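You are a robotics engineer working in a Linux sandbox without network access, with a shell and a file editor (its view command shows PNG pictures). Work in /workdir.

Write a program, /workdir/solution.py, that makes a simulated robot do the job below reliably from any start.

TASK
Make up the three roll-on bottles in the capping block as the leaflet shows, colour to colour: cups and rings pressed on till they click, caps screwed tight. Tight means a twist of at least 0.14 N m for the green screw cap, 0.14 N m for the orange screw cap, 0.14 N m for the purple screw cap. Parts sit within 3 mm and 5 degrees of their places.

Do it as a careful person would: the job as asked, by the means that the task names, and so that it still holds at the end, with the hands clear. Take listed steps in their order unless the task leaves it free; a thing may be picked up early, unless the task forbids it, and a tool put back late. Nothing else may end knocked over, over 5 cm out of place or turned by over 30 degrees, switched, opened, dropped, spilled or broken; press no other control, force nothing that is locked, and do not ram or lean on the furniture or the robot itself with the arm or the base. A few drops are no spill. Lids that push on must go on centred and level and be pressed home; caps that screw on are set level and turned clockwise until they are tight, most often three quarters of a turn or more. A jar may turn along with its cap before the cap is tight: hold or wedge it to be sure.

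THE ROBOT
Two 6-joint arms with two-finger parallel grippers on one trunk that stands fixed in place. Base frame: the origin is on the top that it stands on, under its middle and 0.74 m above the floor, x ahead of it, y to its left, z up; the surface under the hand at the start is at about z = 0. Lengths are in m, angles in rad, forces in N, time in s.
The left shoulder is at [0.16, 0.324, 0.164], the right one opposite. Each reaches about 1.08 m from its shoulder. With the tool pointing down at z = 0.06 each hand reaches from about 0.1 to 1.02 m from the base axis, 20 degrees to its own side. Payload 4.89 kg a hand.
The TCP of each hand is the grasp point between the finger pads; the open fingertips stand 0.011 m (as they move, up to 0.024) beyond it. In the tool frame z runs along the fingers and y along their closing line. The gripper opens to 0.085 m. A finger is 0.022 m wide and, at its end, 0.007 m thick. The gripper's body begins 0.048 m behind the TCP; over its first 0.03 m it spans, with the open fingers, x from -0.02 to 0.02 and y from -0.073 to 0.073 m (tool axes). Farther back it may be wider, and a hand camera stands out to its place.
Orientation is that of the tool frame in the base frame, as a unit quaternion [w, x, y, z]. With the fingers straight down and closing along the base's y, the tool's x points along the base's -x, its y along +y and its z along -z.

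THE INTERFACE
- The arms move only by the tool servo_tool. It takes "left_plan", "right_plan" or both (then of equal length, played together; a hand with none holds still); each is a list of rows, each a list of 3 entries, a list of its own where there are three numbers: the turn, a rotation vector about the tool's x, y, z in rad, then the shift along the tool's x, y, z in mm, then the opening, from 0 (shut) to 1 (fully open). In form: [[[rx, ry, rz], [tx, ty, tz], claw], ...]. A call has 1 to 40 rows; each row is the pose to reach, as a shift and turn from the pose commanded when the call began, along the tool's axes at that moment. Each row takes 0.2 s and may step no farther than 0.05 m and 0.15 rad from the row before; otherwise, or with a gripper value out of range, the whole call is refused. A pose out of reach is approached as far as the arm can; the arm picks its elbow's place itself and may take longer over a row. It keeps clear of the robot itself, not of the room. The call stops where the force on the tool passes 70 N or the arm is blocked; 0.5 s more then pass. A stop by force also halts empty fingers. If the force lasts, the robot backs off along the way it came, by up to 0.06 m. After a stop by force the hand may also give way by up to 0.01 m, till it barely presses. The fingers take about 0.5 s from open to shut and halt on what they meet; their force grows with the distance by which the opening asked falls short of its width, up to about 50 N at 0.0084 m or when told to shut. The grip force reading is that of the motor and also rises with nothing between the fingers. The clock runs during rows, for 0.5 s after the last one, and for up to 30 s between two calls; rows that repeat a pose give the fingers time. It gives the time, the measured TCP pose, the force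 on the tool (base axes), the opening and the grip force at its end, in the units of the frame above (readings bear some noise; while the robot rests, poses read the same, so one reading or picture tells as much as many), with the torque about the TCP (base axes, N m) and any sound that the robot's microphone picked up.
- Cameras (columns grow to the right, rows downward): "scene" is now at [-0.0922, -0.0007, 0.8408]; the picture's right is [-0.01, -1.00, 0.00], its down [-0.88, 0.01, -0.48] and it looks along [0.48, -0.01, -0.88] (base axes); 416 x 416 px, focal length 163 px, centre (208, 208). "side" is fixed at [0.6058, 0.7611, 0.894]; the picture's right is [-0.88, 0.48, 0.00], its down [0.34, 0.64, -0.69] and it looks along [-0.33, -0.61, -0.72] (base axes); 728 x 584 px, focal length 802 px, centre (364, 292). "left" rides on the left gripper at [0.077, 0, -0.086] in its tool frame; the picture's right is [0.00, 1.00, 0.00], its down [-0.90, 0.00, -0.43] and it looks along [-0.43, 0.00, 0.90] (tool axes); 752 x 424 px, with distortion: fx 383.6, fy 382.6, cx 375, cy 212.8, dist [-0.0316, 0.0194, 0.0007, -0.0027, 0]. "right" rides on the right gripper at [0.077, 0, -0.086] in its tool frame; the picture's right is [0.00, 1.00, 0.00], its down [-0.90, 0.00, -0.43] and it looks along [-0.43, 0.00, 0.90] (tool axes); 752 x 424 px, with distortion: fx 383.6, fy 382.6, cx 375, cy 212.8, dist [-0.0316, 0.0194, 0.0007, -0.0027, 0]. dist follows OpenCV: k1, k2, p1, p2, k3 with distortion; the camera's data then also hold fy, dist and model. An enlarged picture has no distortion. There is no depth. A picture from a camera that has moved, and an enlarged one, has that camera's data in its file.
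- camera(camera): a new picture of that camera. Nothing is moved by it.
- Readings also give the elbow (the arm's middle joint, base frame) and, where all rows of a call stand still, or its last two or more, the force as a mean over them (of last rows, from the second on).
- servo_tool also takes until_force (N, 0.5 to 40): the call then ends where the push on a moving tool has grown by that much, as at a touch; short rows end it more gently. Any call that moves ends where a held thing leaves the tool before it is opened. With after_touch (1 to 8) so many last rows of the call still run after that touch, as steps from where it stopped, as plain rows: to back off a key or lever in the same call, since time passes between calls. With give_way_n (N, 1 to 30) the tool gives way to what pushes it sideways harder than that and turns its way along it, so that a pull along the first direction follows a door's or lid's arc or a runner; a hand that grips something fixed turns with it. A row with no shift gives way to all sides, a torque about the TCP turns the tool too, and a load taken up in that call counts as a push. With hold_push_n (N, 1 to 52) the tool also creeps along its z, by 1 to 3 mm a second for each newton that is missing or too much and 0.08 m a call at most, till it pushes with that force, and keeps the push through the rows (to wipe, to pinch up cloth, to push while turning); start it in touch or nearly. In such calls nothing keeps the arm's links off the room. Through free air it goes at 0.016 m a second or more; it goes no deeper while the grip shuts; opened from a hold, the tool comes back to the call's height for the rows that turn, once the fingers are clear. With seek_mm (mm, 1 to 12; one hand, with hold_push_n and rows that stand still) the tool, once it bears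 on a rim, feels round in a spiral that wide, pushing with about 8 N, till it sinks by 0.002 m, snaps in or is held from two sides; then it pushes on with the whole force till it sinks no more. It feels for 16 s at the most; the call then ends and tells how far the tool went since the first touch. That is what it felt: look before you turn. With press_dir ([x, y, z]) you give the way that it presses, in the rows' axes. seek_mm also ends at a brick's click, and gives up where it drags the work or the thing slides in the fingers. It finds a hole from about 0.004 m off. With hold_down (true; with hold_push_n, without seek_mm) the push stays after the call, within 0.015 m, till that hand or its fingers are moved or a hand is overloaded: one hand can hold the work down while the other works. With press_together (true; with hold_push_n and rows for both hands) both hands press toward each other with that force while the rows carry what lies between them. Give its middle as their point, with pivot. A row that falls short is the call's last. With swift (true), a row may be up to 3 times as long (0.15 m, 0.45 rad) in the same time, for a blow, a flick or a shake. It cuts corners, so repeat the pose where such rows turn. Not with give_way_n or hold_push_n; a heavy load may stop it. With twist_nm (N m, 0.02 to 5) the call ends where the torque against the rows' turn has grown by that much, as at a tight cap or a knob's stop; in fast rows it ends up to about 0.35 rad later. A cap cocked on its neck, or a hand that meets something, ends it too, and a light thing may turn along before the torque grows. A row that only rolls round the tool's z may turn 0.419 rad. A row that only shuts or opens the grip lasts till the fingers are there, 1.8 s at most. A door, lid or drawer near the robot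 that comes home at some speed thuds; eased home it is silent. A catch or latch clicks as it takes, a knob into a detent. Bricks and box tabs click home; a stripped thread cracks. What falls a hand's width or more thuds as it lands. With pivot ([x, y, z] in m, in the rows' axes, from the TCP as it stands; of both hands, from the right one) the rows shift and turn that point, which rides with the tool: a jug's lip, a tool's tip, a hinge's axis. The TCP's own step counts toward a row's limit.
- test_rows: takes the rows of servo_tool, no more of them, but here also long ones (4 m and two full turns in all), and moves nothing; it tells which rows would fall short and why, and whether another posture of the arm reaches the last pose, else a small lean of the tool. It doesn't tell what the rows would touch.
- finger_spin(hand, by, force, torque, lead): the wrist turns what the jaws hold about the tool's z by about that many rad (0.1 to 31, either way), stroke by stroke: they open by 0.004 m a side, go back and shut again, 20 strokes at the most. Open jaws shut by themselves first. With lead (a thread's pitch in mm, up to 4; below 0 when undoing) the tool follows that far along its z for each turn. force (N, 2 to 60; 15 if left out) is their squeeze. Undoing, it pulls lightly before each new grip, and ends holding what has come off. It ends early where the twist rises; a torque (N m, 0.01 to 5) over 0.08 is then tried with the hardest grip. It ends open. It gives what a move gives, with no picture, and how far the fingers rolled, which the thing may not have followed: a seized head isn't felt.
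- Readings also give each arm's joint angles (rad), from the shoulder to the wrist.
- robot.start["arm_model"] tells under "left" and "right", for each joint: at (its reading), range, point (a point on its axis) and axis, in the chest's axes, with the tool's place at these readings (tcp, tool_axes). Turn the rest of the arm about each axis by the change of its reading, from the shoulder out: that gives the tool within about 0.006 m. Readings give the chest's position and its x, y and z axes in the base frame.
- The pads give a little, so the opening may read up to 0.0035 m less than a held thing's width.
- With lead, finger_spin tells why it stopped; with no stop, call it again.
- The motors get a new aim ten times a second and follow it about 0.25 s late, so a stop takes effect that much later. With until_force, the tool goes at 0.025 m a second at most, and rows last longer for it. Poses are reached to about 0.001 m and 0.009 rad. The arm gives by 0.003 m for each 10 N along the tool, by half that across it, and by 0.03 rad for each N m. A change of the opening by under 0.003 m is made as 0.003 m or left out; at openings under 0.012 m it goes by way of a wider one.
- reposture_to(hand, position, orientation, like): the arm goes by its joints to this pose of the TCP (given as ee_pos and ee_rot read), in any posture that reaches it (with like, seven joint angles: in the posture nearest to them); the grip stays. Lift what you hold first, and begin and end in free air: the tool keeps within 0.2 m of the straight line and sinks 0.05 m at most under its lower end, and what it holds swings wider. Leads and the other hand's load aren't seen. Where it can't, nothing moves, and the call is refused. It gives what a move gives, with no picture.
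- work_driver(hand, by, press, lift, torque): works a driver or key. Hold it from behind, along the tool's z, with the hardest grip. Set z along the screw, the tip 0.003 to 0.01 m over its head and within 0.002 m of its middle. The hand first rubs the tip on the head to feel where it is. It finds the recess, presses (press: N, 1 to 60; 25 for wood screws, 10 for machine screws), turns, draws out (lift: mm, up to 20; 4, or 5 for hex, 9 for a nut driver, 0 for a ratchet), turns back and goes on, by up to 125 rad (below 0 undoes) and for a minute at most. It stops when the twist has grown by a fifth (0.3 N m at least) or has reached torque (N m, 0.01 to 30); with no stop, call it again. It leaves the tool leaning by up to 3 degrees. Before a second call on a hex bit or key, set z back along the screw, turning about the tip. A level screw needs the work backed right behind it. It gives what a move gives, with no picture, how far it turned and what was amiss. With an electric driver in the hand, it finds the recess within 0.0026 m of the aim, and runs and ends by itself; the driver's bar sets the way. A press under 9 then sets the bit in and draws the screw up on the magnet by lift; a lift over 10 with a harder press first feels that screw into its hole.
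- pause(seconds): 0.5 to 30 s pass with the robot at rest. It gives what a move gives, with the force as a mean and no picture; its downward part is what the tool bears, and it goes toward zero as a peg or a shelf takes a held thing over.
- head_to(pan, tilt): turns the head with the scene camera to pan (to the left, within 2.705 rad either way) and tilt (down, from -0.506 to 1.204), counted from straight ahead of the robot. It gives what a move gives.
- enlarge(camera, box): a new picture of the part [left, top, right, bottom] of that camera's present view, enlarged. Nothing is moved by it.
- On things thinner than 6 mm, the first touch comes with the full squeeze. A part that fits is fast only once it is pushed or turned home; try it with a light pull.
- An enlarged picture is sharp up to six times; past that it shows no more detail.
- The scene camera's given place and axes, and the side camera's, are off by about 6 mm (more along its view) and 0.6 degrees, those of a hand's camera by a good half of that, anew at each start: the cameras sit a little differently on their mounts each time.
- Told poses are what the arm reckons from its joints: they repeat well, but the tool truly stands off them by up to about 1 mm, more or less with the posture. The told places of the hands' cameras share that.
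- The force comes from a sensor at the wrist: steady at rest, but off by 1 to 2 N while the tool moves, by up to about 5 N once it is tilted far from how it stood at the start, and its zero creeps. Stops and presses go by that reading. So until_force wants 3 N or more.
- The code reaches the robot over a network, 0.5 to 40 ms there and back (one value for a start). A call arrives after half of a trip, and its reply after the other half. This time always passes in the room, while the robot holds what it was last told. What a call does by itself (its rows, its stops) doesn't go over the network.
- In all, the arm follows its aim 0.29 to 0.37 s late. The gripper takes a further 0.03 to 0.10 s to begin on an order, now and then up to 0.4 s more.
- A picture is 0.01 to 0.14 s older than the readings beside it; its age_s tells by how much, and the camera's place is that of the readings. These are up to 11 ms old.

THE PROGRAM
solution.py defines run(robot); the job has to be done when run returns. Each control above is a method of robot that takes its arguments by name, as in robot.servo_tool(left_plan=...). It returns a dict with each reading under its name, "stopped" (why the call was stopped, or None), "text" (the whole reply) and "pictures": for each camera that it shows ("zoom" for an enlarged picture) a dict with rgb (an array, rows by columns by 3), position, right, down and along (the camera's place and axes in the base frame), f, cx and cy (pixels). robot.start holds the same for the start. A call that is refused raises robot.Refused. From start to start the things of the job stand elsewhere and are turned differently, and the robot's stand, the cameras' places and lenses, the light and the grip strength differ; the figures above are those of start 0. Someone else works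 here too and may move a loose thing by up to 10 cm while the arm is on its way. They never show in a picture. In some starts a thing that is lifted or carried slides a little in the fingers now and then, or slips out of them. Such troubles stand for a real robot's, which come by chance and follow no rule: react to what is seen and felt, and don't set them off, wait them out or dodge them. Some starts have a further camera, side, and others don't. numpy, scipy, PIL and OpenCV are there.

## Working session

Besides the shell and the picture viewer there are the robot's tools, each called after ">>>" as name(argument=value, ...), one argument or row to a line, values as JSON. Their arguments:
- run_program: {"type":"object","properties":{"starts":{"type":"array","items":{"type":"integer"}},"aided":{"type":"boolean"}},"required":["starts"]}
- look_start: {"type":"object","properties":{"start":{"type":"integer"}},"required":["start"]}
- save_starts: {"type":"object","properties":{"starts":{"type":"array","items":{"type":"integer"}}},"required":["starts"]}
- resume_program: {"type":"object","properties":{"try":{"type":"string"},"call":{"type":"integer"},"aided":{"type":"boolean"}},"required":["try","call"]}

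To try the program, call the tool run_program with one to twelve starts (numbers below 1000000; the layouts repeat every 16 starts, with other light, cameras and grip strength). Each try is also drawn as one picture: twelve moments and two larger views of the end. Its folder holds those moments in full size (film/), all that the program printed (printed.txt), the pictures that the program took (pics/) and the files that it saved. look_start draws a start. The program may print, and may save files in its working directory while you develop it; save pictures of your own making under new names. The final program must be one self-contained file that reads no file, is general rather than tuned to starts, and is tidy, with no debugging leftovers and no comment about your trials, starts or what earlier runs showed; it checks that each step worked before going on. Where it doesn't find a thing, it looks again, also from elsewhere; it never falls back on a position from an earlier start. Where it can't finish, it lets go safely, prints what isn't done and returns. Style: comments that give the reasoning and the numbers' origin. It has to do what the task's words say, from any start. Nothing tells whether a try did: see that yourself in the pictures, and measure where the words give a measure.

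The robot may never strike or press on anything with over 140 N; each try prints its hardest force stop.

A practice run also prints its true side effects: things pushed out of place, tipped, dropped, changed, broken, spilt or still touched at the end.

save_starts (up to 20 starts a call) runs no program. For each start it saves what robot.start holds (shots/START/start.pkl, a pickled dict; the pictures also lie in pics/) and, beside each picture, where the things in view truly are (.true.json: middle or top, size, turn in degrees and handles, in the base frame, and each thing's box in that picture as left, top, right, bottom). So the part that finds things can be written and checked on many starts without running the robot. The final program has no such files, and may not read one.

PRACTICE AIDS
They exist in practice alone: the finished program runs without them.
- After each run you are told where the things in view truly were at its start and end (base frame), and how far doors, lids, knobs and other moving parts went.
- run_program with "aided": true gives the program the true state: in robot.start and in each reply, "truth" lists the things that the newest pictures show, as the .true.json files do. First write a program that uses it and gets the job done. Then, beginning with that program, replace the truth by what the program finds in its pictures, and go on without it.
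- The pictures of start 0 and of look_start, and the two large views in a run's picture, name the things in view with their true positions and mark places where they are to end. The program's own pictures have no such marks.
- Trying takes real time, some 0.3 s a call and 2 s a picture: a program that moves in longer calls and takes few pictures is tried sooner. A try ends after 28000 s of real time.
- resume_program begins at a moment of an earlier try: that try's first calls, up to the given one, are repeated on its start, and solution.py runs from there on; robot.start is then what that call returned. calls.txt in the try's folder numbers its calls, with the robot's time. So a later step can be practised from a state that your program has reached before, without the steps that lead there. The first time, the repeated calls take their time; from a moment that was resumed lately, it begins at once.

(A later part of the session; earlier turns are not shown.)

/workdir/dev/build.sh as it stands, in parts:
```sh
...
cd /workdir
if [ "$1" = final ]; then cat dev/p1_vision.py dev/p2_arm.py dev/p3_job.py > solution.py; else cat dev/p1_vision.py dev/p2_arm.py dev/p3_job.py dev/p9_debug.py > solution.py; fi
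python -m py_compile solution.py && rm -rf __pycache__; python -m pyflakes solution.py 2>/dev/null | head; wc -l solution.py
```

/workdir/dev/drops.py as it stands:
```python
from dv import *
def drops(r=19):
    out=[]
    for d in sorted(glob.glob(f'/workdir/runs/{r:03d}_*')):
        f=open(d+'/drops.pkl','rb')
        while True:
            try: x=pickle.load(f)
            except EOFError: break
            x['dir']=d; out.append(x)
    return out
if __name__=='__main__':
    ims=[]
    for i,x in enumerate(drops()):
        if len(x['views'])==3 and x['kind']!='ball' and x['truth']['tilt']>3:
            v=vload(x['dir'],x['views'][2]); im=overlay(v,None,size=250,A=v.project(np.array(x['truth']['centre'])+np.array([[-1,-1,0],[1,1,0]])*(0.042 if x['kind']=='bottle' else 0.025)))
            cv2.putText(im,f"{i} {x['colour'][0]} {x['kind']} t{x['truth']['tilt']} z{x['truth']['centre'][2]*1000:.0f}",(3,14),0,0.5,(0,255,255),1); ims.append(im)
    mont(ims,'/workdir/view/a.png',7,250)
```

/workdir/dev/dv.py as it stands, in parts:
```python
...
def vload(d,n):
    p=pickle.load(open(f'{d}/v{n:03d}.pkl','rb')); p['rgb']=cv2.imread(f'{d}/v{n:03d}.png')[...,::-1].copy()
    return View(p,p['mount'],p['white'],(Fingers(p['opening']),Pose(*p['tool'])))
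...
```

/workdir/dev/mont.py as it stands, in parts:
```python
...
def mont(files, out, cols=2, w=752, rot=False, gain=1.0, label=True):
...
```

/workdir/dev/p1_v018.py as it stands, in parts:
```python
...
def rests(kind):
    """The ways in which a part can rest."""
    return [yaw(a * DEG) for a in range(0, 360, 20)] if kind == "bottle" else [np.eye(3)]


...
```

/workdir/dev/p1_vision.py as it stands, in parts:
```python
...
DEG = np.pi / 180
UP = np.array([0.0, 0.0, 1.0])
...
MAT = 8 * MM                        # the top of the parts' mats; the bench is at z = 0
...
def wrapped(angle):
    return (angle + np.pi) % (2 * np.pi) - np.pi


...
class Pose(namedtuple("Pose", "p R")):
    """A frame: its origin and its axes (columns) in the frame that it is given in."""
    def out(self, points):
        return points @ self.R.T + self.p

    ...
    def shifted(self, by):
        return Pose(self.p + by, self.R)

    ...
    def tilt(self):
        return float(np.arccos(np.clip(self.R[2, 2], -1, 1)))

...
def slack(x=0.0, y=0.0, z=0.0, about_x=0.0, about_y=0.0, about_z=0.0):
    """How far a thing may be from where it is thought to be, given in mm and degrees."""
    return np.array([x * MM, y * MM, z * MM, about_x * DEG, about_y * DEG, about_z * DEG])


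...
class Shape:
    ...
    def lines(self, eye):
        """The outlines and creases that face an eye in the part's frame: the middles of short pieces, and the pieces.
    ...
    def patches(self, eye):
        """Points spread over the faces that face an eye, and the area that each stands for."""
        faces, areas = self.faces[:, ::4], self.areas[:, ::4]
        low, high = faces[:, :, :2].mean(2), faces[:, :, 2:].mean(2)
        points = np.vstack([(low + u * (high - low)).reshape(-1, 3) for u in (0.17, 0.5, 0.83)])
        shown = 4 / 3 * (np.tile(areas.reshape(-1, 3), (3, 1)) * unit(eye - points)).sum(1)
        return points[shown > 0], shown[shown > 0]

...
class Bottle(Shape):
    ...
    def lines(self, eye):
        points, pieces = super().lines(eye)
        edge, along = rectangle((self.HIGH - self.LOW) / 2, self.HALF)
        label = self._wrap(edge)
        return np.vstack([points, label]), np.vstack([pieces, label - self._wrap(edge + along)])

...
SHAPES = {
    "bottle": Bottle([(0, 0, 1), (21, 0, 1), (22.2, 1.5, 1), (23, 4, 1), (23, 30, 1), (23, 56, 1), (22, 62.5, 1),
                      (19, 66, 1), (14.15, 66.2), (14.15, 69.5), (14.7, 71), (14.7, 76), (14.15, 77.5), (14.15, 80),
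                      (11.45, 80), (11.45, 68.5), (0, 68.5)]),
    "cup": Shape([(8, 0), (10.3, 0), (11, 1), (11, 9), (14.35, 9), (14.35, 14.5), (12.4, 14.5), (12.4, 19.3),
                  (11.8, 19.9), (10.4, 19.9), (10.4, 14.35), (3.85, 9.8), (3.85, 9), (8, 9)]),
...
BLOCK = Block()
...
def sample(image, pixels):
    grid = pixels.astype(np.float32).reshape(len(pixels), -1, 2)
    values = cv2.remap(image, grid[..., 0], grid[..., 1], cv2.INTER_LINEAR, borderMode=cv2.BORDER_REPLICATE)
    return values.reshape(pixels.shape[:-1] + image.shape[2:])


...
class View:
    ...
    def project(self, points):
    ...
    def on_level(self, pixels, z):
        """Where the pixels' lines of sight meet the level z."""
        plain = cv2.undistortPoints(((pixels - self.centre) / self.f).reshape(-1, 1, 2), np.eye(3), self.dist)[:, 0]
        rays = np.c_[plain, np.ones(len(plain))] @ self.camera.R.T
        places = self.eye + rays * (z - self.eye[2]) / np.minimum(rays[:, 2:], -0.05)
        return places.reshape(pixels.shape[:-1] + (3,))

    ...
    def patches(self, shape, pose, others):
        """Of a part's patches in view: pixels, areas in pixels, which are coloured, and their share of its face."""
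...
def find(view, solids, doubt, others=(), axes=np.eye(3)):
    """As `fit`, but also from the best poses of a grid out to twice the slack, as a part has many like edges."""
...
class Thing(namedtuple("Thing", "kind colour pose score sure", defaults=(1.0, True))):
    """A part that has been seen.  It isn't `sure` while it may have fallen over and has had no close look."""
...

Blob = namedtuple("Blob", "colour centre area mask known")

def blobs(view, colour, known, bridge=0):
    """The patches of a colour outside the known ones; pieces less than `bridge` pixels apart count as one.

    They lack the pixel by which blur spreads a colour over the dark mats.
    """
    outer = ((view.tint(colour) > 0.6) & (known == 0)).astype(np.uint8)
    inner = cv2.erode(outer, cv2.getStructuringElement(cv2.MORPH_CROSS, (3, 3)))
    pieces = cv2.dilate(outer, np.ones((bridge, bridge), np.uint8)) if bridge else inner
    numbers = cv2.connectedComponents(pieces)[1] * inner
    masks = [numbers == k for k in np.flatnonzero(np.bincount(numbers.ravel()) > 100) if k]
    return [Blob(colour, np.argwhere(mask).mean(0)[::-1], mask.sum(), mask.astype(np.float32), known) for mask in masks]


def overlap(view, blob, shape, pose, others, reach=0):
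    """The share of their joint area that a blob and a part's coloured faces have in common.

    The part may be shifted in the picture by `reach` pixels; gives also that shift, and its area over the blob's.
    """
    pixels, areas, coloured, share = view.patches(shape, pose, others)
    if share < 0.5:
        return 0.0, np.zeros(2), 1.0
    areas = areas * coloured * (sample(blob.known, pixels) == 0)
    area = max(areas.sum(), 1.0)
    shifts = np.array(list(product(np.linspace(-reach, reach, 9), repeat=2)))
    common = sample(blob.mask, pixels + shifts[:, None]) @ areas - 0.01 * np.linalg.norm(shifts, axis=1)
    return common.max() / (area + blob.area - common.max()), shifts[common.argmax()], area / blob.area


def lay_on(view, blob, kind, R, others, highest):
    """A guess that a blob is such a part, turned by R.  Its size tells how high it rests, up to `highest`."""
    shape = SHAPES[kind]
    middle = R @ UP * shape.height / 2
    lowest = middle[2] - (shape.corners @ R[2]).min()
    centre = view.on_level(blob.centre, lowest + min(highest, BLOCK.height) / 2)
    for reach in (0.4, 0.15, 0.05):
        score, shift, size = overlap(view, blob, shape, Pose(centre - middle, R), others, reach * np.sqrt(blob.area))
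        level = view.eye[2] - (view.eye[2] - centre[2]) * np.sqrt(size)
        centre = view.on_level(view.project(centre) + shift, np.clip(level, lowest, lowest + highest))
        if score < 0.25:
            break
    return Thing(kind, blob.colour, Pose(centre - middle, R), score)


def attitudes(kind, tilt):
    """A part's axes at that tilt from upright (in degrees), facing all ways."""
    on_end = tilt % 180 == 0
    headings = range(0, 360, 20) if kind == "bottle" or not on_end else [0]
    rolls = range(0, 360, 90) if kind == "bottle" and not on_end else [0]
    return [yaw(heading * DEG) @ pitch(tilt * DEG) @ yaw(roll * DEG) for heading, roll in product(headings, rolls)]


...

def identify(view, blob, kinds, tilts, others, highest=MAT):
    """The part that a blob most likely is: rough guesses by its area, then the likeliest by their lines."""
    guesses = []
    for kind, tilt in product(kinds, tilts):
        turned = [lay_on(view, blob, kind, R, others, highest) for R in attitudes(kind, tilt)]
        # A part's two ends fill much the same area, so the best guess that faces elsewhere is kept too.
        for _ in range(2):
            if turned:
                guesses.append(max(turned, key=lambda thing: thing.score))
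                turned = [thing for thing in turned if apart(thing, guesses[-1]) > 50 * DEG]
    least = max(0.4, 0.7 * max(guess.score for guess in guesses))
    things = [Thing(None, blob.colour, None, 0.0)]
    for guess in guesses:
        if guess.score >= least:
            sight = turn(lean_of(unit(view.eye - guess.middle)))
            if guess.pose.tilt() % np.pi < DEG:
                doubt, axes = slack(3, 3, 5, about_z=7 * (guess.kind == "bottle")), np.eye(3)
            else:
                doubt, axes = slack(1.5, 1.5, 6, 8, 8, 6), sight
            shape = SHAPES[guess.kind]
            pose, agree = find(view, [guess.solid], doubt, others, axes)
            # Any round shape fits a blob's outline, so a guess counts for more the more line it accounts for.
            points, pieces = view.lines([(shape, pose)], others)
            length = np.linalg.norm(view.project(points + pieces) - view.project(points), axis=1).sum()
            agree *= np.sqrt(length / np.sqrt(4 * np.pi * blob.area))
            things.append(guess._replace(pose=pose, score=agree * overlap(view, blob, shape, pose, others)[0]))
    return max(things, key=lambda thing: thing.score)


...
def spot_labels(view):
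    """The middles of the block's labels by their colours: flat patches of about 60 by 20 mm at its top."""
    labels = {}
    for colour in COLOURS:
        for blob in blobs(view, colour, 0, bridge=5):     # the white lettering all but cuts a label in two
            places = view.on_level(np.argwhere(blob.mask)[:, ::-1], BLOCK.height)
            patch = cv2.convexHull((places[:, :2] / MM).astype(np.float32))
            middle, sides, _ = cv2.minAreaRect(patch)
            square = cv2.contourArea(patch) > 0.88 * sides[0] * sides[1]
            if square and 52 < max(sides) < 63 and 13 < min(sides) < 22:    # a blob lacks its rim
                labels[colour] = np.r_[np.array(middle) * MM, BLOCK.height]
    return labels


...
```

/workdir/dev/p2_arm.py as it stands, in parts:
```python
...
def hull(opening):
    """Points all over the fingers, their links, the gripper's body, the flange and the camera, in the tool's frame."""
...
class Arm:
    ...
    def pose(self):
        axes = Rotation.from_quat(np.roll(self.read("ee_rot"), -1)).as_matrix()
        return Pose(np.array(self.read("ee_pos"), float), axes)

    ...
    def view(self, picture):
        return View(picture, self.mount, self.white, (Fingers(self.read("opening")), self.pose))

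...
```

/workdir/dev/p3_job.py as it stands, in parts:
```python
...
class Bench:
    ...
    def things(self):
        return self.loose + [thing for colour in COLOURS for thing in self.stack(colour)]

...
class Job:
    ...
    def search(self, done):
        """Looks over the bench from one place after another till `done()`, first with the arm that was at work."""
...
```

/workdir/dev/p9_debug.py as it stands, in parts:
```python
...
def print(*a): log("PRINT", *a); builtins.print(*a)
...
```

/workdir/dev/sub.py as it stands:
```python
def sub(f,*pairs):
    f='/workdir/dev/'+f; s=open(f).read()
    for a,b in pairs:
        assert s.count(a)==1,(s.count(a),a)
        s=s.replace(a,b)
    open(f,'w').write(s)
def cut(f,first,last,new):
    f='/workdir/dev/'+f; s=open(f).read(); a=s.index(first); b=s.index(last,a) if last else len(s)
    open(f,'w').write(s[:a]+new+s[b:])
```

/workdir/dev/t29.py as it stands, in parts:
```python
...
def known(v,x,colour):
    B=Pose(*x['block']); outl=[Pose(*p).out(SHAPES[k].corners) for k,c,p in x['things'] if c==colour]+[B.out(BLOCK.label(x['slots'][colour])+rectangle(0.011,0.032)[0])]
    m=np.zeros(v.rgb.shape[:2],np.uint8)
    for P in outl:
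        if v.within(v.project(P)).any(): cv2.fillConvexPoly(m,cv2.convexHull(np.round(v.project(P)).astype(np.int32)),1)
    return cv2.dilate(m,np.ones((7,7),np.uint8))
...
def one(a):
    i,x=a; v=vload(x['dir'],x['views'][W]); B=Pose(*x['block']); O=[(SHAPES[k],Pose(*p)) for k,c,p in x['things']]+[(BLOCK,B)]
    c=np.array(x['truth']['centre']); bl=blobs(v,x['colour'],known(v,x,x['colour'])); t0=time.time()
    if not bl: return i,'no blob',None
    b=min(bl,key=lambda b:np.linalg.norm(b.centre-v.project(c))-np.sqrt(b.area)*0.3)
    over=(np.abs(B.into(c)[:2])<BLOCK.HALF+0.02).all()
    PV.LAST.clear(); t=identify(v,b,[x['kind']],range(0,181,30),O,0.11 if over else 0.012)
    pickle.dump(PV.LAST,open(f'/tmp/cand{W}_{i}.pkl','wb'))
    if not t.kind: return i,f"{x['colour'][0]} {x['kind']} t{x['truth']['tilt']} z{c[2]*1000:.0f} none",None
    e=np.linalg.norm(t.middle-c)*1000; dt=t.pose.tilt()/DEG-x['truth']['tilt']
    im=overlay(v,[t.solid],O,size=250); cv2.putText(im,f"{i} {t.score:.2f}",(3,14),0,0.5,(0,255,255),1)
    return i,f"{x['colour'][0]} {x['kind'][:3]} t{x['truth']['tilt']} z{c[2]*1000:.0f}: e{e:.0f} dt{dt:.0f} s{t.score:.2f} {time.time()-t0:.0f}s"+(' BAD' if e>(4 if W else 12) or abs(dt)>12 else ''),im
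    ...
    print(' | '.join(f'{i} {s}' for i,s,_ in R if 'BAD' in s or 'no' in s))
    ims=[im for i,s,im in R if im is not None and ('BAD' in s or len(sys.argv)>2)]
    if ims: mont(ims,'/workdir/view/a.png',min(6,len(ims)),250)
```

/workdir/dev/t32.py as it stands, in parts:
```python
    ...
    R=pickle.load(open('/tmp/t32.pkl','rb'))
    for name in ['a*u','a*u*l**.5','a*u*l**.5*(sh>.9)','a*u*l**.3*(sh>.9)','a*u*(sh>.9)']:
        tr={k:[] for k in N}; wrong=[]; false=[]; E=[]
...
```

```bash
cd /workdir/dev && python - <<'E'
from sub import *
sub('t32.py',("['a*u','a*u*l**.5','a*u*l**.5*(sh>.9)','a*u*l**.3*(sh>.9)','a*u*(sh>.9)']","['a*u*l**.5','a*u*u*l**.5']"))
sub('p1_vision.py',("""    headings = range(0, 360, 20) if kind == "bottle" or not on_end else [0]
""","""    headings = range(0, 360, 20 if not on_end else 10 if kind == "bottle" else 360)
"""),
("""            things.append(guess._replace(pose=pose, score=agree * overlap(view, blob, shape, pose, others)[0]))
""","""            # Parts mostly rest on end or on their side, which decides where the picture doesn't.
            agree *= 1 if abs(wrapped(4 * pose.tilt())) < 4 * 5 * DEG else 0.85
            things.append(guess._replace(pose=pose, score=agree * overlap(view, blob, shape, pose, others)[0] ** 2))
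"""))
sub('t29.py',("PV.LAST.clear(); t=identify","t=identify"),("    pickle.dump(PV.LAST,open(f'/tmp/cand{W}_{i}.pkl','wb'))\n",""),
("    ims=[im for","    import re; print('scores',np.sort([float(re.search(r' s([0-9.]+) ',s)[1]) for i,s,_ in R if ' e' in s])[:14])\n    ims=[im for"))
E
python t32.py; time python t29.py 2; python t29.py 0
```

```text
a*u*l**.5 {'bottle': (1, array([0.64, 1.1 , 1.3 ])), 'cup': (0, array([0.81, 1.12, 1.23])), 'ring': (0, array([0.59, 0.67, 0.82])), 'cap': (0, array([0.68, 0.74, 0.79]))} false [0.42 0.38 0.37 0.37 0.37] wrong ['start28/23 pbottle>cup 0.36'] err [ 5.26  6.44 19.24] [ 0.63 -0.06 -5.94]
a*u*u*l**.5 {'bottle': (1, array([0.31, 0.76, 0.94])), 'cup': (0, array([0.6 , 0.96, 1.09])), 'ring': (0, array([0.41, 0.51, 0.63])), 'cap': (0, array([0.56, 0.59, 0.66]))} false [0.16 0.16 0.15 0.15 0.15] wrong ['_start0/25 oring>cup 0.66', 'start28/23 pbottle>cup 0.23'] err [ 5.26  6.44 19.24] [ 0.63 -0.06 -5.95]
25 g cap t0 z58: e5 dt0 s0.39 5s BAD | 33 g cup t0 z46: e5 dt180 s0.78 8s BAD | 53 o cup t180 z46: e2 dt-25 s0.70 9s BAD | 56 o cap t70 z87: e33 dt50 s0.35 6s BAD | 71 o cup t14 z20: e2 dt-14 s0.79 6s BAD
scores [0.35 0.39 0.58 0.62 0.65 0.67 0.7  0.76 0.78 0.78 0.78 0.79 0.87 0.87]
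2 p cup t0 z18: e17 dt180 s1.24 7s BAD | 6 o cap t90 z18: e3 dt-52 s0.47 4s BAD | 17 g bot t91 z52: e14 dt61 s0.46 15s BAD | 21 o cup t0 z18: e5 dt180 s1.19 8s BAD | 23 o rin t0 z14: e9 dt180 s0.67 3s BAD | 25 g cap t0 z58: e29 dt27 s0.44 2s BAD | 30 g bot t90 z25: e24 dt90 s0.37 14s BAD | 32 p bot t66 z56: e17 dt13 s0.76 22s BAD | 33 g cup t0 z46: e7 dt136 s0.69 6s BAD | 39 p cap t180 z22: e6 dt-180 s0.59 5s BAD | 46 p rin t0 z14: e2 dt180 s0.72 4s BAD | 53 o cup t180 z46: e10 dt-140 s0.47 4s BAD | 54 o rin t0 z6: e4 dt176 s0.64 5s BAD | 63 g cup t0 z18: e12 dt180 s0.68 7s BAD | 65 g cap t0 z30: e10 dt180 s0.77 5s BAD | 71 o cup t14 z20: e5 dt166 s0.98 7s BAD | 73 p rin t0 z6: e3 dt180 s0.78 4s BAD | 75 p cap t90 z89: e5 dt-37 s0.65 5s BAD
scores [0.37 0.44 0.46 0.47 0.47 0.48 0.59 0.64 0.64 0.65 0.67 0.68 0.69 0.69]
real	2m58.282s
user	5m48.693s
sys	0m2.451s
```

```bash
cd /workdir/dev && cat > t38.py <<'E'
from t29 import *
_f=PV.find; B_=[]
_o=PV.identify
def spy(v,S,*a):
    b=B_[-1]; r=_f(v,S,*a); P,T=v.lines([(S[0][0],r.pose)],a[1]); L=np.linalg.norm(v.project(P+T)-v.project(P),axis=1).sum()/np.sqrt(4*np.pi*b.area)
    u=overlap(v,b,S[0][0],r.pose,a[1])[0]; z=r.pose.out(UP*S[0][0].height/2)[2]*1000
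    if r.agree*u*u*L**.5>.3: print('   t%.0f -> t%.0f z%.0f a%.2f iou%.2f l%.2f s%.2f'%(S[0][1].tilt()/DEG,r.pose.tilt()/DEG,z,r.agree,u,L,r.agree*u*u*L**.5))
    return r
PV.find=spy
import t29
def ident(v,b,*a): B_.append(b); return _o(v,b,*a)
t29.identify=ident
D=drops(); ims=[]
for i in map(int,sys.argv[2:]):
    r=one((i,D[i])); print(r[1]); ims.append(r[2])
mont(ims,'/workdir/view/a.png',len(ims),250)
E
python t38.py 2 25 33 53 71
```

```text
   t0 -> t0 z53 a0.74 iou0.79 l0.73 s0.39
   t30 -> t25 z47 a0.65 iou0.85 l0.66 s0.38
   t30 -> t16 z46 a0.56 iou0.84 l0.70 s0.33
g cap t0 z58: e5 dt0 s0.39 5s BAD
   t30 -> t21 z46 a0.41 iou0.92 l5.70 s0.83
   t60 -> t54 z38 a0.28 iou0.76 l3.84 s0.31
   t90 -> t102 z43 a0.27 iou0.83 l3.66 s0.35
   t120 -> t139 z44 a0.30 iou0.92 l4.51 s0.55
   t150 -> t162 z45 a0.34 iou0.79 l4.86 s0.47
   t150 -> t152 z50 a0.37 iou0.89 l4.99 s0.66
   t180 -> t180 z50 a0.42 iou0.91 l4.96 s0.78
g cup t0 z46: e5 dt180 s0.78 9s BAD
   t30 -> t35 z43 a0.32 iou1.00 l5.60 s0.75
   t30 -> t19 z42 a0.23 iou0.93 l4.92 s0.45
   t60 -> t63 z40 a0.28 iou0.86 l3.66 s0.40
   t60 -> t42 z42 a0.24 iou0.98 l4.41 s0.49
   t90 -> t103 z45 a0.29 iou1.00 l3.76 s0.57
   t90 -> t106 z51 a0.30 iou0.96 l4.03 s0.55
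   t120 -> t117 z44 a0.29 iou0.93 l3.82 s0.50
   t120 -> t120 z44 a0.29 iou0.98 l3.75 s0.53
   t150 -> t155 z47 a0.37 iou1.02 l4.59 s0.82
   t150 -> t165 z45 a0.36 iou0.95 l4.76 s0.71
o cup t180 z46: e2 dt-25 s0.70 10s BAD
   t0 -> t0 z20 a0.36 iou0.99 l5.09 s0.79
   t30 -> t20 z21 a0.39 iou0.99 l5.29 s0.87
   t30 -> t15 z19 a0.35 iou0.99 l4.98 s0.77
   t60 -> t48 z21 a0.28 iou0.95 l5.07 s0.58
   t60 -> t36 z15 a0.25 iou0.89 l4.98 s0.45
   t90 -> t92 z22 a0.28 iou0.90 l3.41 s0.42
   t120 -> t121 z19 a0.29 iou0.96 l3.75 s0.52
   t120 -> t130 z22 a0.39 iou0.98 l4.63 s0.80
   t150 -> t152 z25 a0.37 iou0.99 l4.70 s0.78
   t150 -> t151 z19 a0.30 iou0.99 l3.72 s0.57
   t180 -> t180 z24 a0.35 iou0.96 l4.59 s0.69
o cup t14 z20: e2 dt-14 s0.79 9s BAD
```

View /workdir/view/a.png

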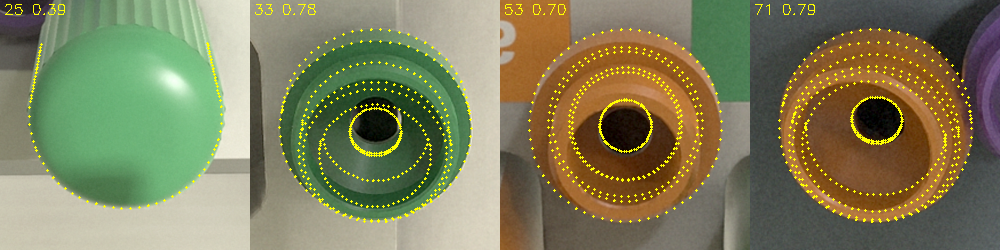

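```bash
cd /workdir/dev && cat > t39.py <<'E'
from t29 import *
D=drops()
for i,tilt in ((33,0),(53,180)):
    x=D[i]; v=vload(x['dir'],x['views'][2]); B=Pose(*x['block']); O=[(SHAPES[k],Pose(*p)) for k,c,p in x['things']]+[(BLOCK,B)]
    c=np.array(x['truth']['centre']); b=max(blobs(v,x['colour'],known(v,x,x['colour'])),key=lambda b:b.area)
    g=lay_on(v,b,'cup',attitudes('cup',tilt)[0],O,.11); print(x['truth'],g.middle*1000,g.score)
    for s in (slack(3,3,5),):
        r=find(v,[g.solid],s,O); print(g._replace(pose=r.pose).middle*1000,r.agree,overlap(v,b,SHAPES['cup'],r.pose,O))
    t=g._replace(pose=g.pose.shifted(c-g.middle)); r=find(v,[t.solid],slack(1,1,1),O); print(g._replace(pose=r.pose).middle*1000,r.agree,overlap(v,b,SHAPES['cup'],r.pose,O))
E
python t39.py 2
```

```text
{'name': 'green ball cup', 'centre': [0.34, 0.07, 0.046], 'size': [0.029, 0.029, 0.02], 'yaw': -175.0, 'tilt': 0, 'foot_top_z': [0.036, 0.056]} [328.12  71.47  74.28] 0.5715357547565623
[330.34  70.33  62.74] 0.17361427939112423 (np.float64(0.6674286725923665), array([0., 0.]), np.float64(1.4699047158001632))
[338.51  70.9   46.28] 0.6532595473497705 (np.float64(0.918666313193242), array([0., 0.]), np.float64(1.1952731840641444))
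{'name': 'orange ball cup', 'centre': [0.319, -0.012, 0.046], 'size': [0.029, 0.029, 0.02], 'yaw': -151.0, 'tilt': 180, 'foot_top_z': [0.036, 0.056]} [327.34 -10.65  27.95] 0.0
[319.3  -11.62  46.53] 0.7436916168745697 (np.float64(0.999152578305231), array([0., 0.]), np.float64(1.0499281894955221))
[319.28 -11.62  46.58] 0.7428509907762426 (np.float64(0.9981553220342613), array([0., 0.]), np.float64(1.0505462494466804))
```

```bash
cd /workdir/dev && python - <<'E'
from sub import *
cut('p1_vision.py','def overlap(','def attitudes(','''def overlap(view, blob, shape, pose, others, reach=0):
    """The share of their joint area that a blob and a part's coloured faces have in common.

    The part may be shifted in the picture by `reach` pixels; gives also that shift.
    """
    pixels, areas, coloured, share = view.patches(shape, pose, others)
    if share < 0.5:
        return 0.0, np.zeros(2)
    areas = areas * coloured * (sample(blob.known, pixels) == 0)
    shifts = np.array(list(product(np.linspace(-reach, reach, 9), repeat=2)))
    common = sample(blob.mask, pixels + shifts[:, None]) @ areas - 0.01 * np.linalg.norm(shifts, axis=1)
    return common.max() / (areas.sum() + blob.area - common.max()), shifts[common.argmax()]


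def spanned(points):
    """The area of the points' convex hull."""
    return max(cv2.contourArea(cv2.convexHull(points.astype(np.float32))), 1.0)


def lay_on(view, blob, kind, R, others, by_block):
    """A guess that a blob is such a part, turned by R.  By the block, its size has to tell how high it rests."""
    shape = SHAPES[kind]
    middle = R @ UP * shape.height / 2
    lowest, level = middle[2] - (shape.corners @ R[2]).min(), MAT / 2
    centre = view.on_level(blob.centre, lowest + level)
    if by_block:
        size = spanned(view.project(Pose(centre - middle, R).out(shape.corners))) / blob.span
        level = np.clip(level + (view.eye[2] - centre[2]) * (1 - np.sqrt(size)), level, 0.11)
        level = BLOCK.height if abs(level - BLOCK.height) < 0.012 else level
        centre = view.on_level(blob.centre, lowest + level)
    for reach in (0.4, 0.1):
        score, shift = overlap(view, blob, shape, Pose(centre - middle, R), others, reach * np.sqrt(blob.area))
        centre = view.on_level(view.project(centre) + shift, lowest + level)
    return Thing(kind, blob.colour, Pose(centre - middle, R), score)


''')
sub('p1_vision.py',('"colour centre area mask known")','"colour centre area span mask known")'),
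("""    return [Blob(colour, np.argwhere(mask).mean(0)[::-1], mask.sum(), mask.astype(np.float32), known) for mask in masks]
""","""    return [Blob(colour, pixels.mean(0), len(pixels), spanned(pixels), mask.astype(np.float32), known)
            for mask in masks for pixels in [np.argwhere(mask)[:, ::-1]]]
"""),
("def identify(view, blob, kinds, tilts, others, highest=MAT):","def identify(view, blob, kinds, tilts, others, by_block=False):"),
("lay_on(view, blob, kind, R, others, highest) for R","lay_on(view, blob, kind, R, others, by_block) for R"),
("""            square = cv2.contourArea(patch) > 0.88""","""            square = cv2.contourArea(patch) > 0.88"""))
sub('t29.py',("0.11 if over else 0.012","over"))
E
time python t29.py 2; python t29.py 0
```

```text
0 g cup t67 z14: e10 dt51 s0.36 6s BAD | 18 o bot t0 z76: e13 dt0 s0.39 21s BAD | 31 o bot t0 z76: e8 dt0 s0.53 18s BAD | 55 g cap t90 z18: e11 dt-4 s0.65 4s BAD | 71 o cup t14 z20: e2 dt-14 s0.76 6s BAD | 74 o cap t90 z54: e7 dt-8 s0.49 5s BAD
scores [0.36 0.39 0.48 0.49 0.53 0.57 0.62 0.64 0.65 0.71 0.76 0.76 0.76 0.89]
0 g cup t67 z14: e2 dt98 s0.46 6s BAD | 2 p cup t0 z18: e18 dt22 s1.05 6s BAD | 6 o cap t90 z18: e4 dt-50 s0.46 4s BAD | 17 g bot t91 z52: e37 dt89 s0.54 13s BAD | 18 o bot t0 z76: e35 dt0 s0.81 12s BAD | 21 o cup t0 z18: e4 dt175 s1.27 6s BAD | 23 o rin t0 z14: e5 dt180 s0.69 3s BAD | 25 g cap t0 z58: e32 dt0 s0.49 3s BAD | 30 g bot t90 z25: e31 dt-3 s0.28 10s BAD | 31 o bot t0 z76: e27 dt0 s0.86 11s BAD | 32 p bot t66 z56: e17 dt13 s0.80 15s BAD | 33 g cup t0 z46: e11 dt91 s0.70 3s BAD | 39 p cap t180 z22: e5 dt-180 s0.59 4s BAD | 46 p rin t0 z14: e4 dt180 s0.70 3s BAD | 53 o cup t180 z46 none | 54 o rin t0 z6: e6 dt176 s0.64 3s BAD | 55 g cap t90 z18: e3 dt13 s0.81 4s BAD | 63 g cup t0 z18: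 e6 dt180 s0.65 5s BAD | 65 g cap t0 z30: e9 dt180 s0.77 4s BAD | 71 o cup t14 z20: e5 dt166 s0.99 6s BAD | 73 p rin t0 z6: e1 dt180 s0.74 3s BAD | 75 p cap t90 z89: e5 dt-37 s0.64 4s BAD
scores [0.28 0.46 0.46 0.49 0.54 0.59 0.63 0.64 0.64 0.65 0.65 0.69 0.7  0.7 ]
real	2m12.099s
user	4m17.970s
sys	0m1.586s
```

```bash
cd /workdir && wc dev/p1_vision.py dev/p2_arm.py dev/p3_job.py dev/p9_debug.py && ls dev keep
```

```text
  729  4738 35294 dev/p1_vision.py
  181  1037  8458 dev/p2_arm.py
  644  4006 33681 dev/p3_job.py
   90   687  5554 dev/p9_debug.py
 1644 10468 82987 total
dev:
base.py
build.sh
drops.py
dv.py
e1.py
e10.py
e2.py
e20.py
e3.py
e4.py
e5.py
e6.py
e7.py
e8.py
e9.py
eh.py
lg.sh
mont.py
ov.py
p1_old.py
p1_v018.py
p1_vision.py
p2_arm.py
p2_v018.py
p3_job.py
p3_v018.py
p9_debug.py
shapefit.py
sub.py
summ.py
t1.py
t2.py
t20.py
t21.py
t22.py
t23.py
t24.py
t25.py
t26.py
t27.py
t28.py
t29.py
t3.py
t30.py
t31.py
t32.py
t33.py
t34.py
t35.py
t36.py
t37.py
t38.py
t39.py
t4.py
t5.py
t6.py
t7.py
t8.py
t9.py
vis0.py

keep:
v018.py
v020.py
```

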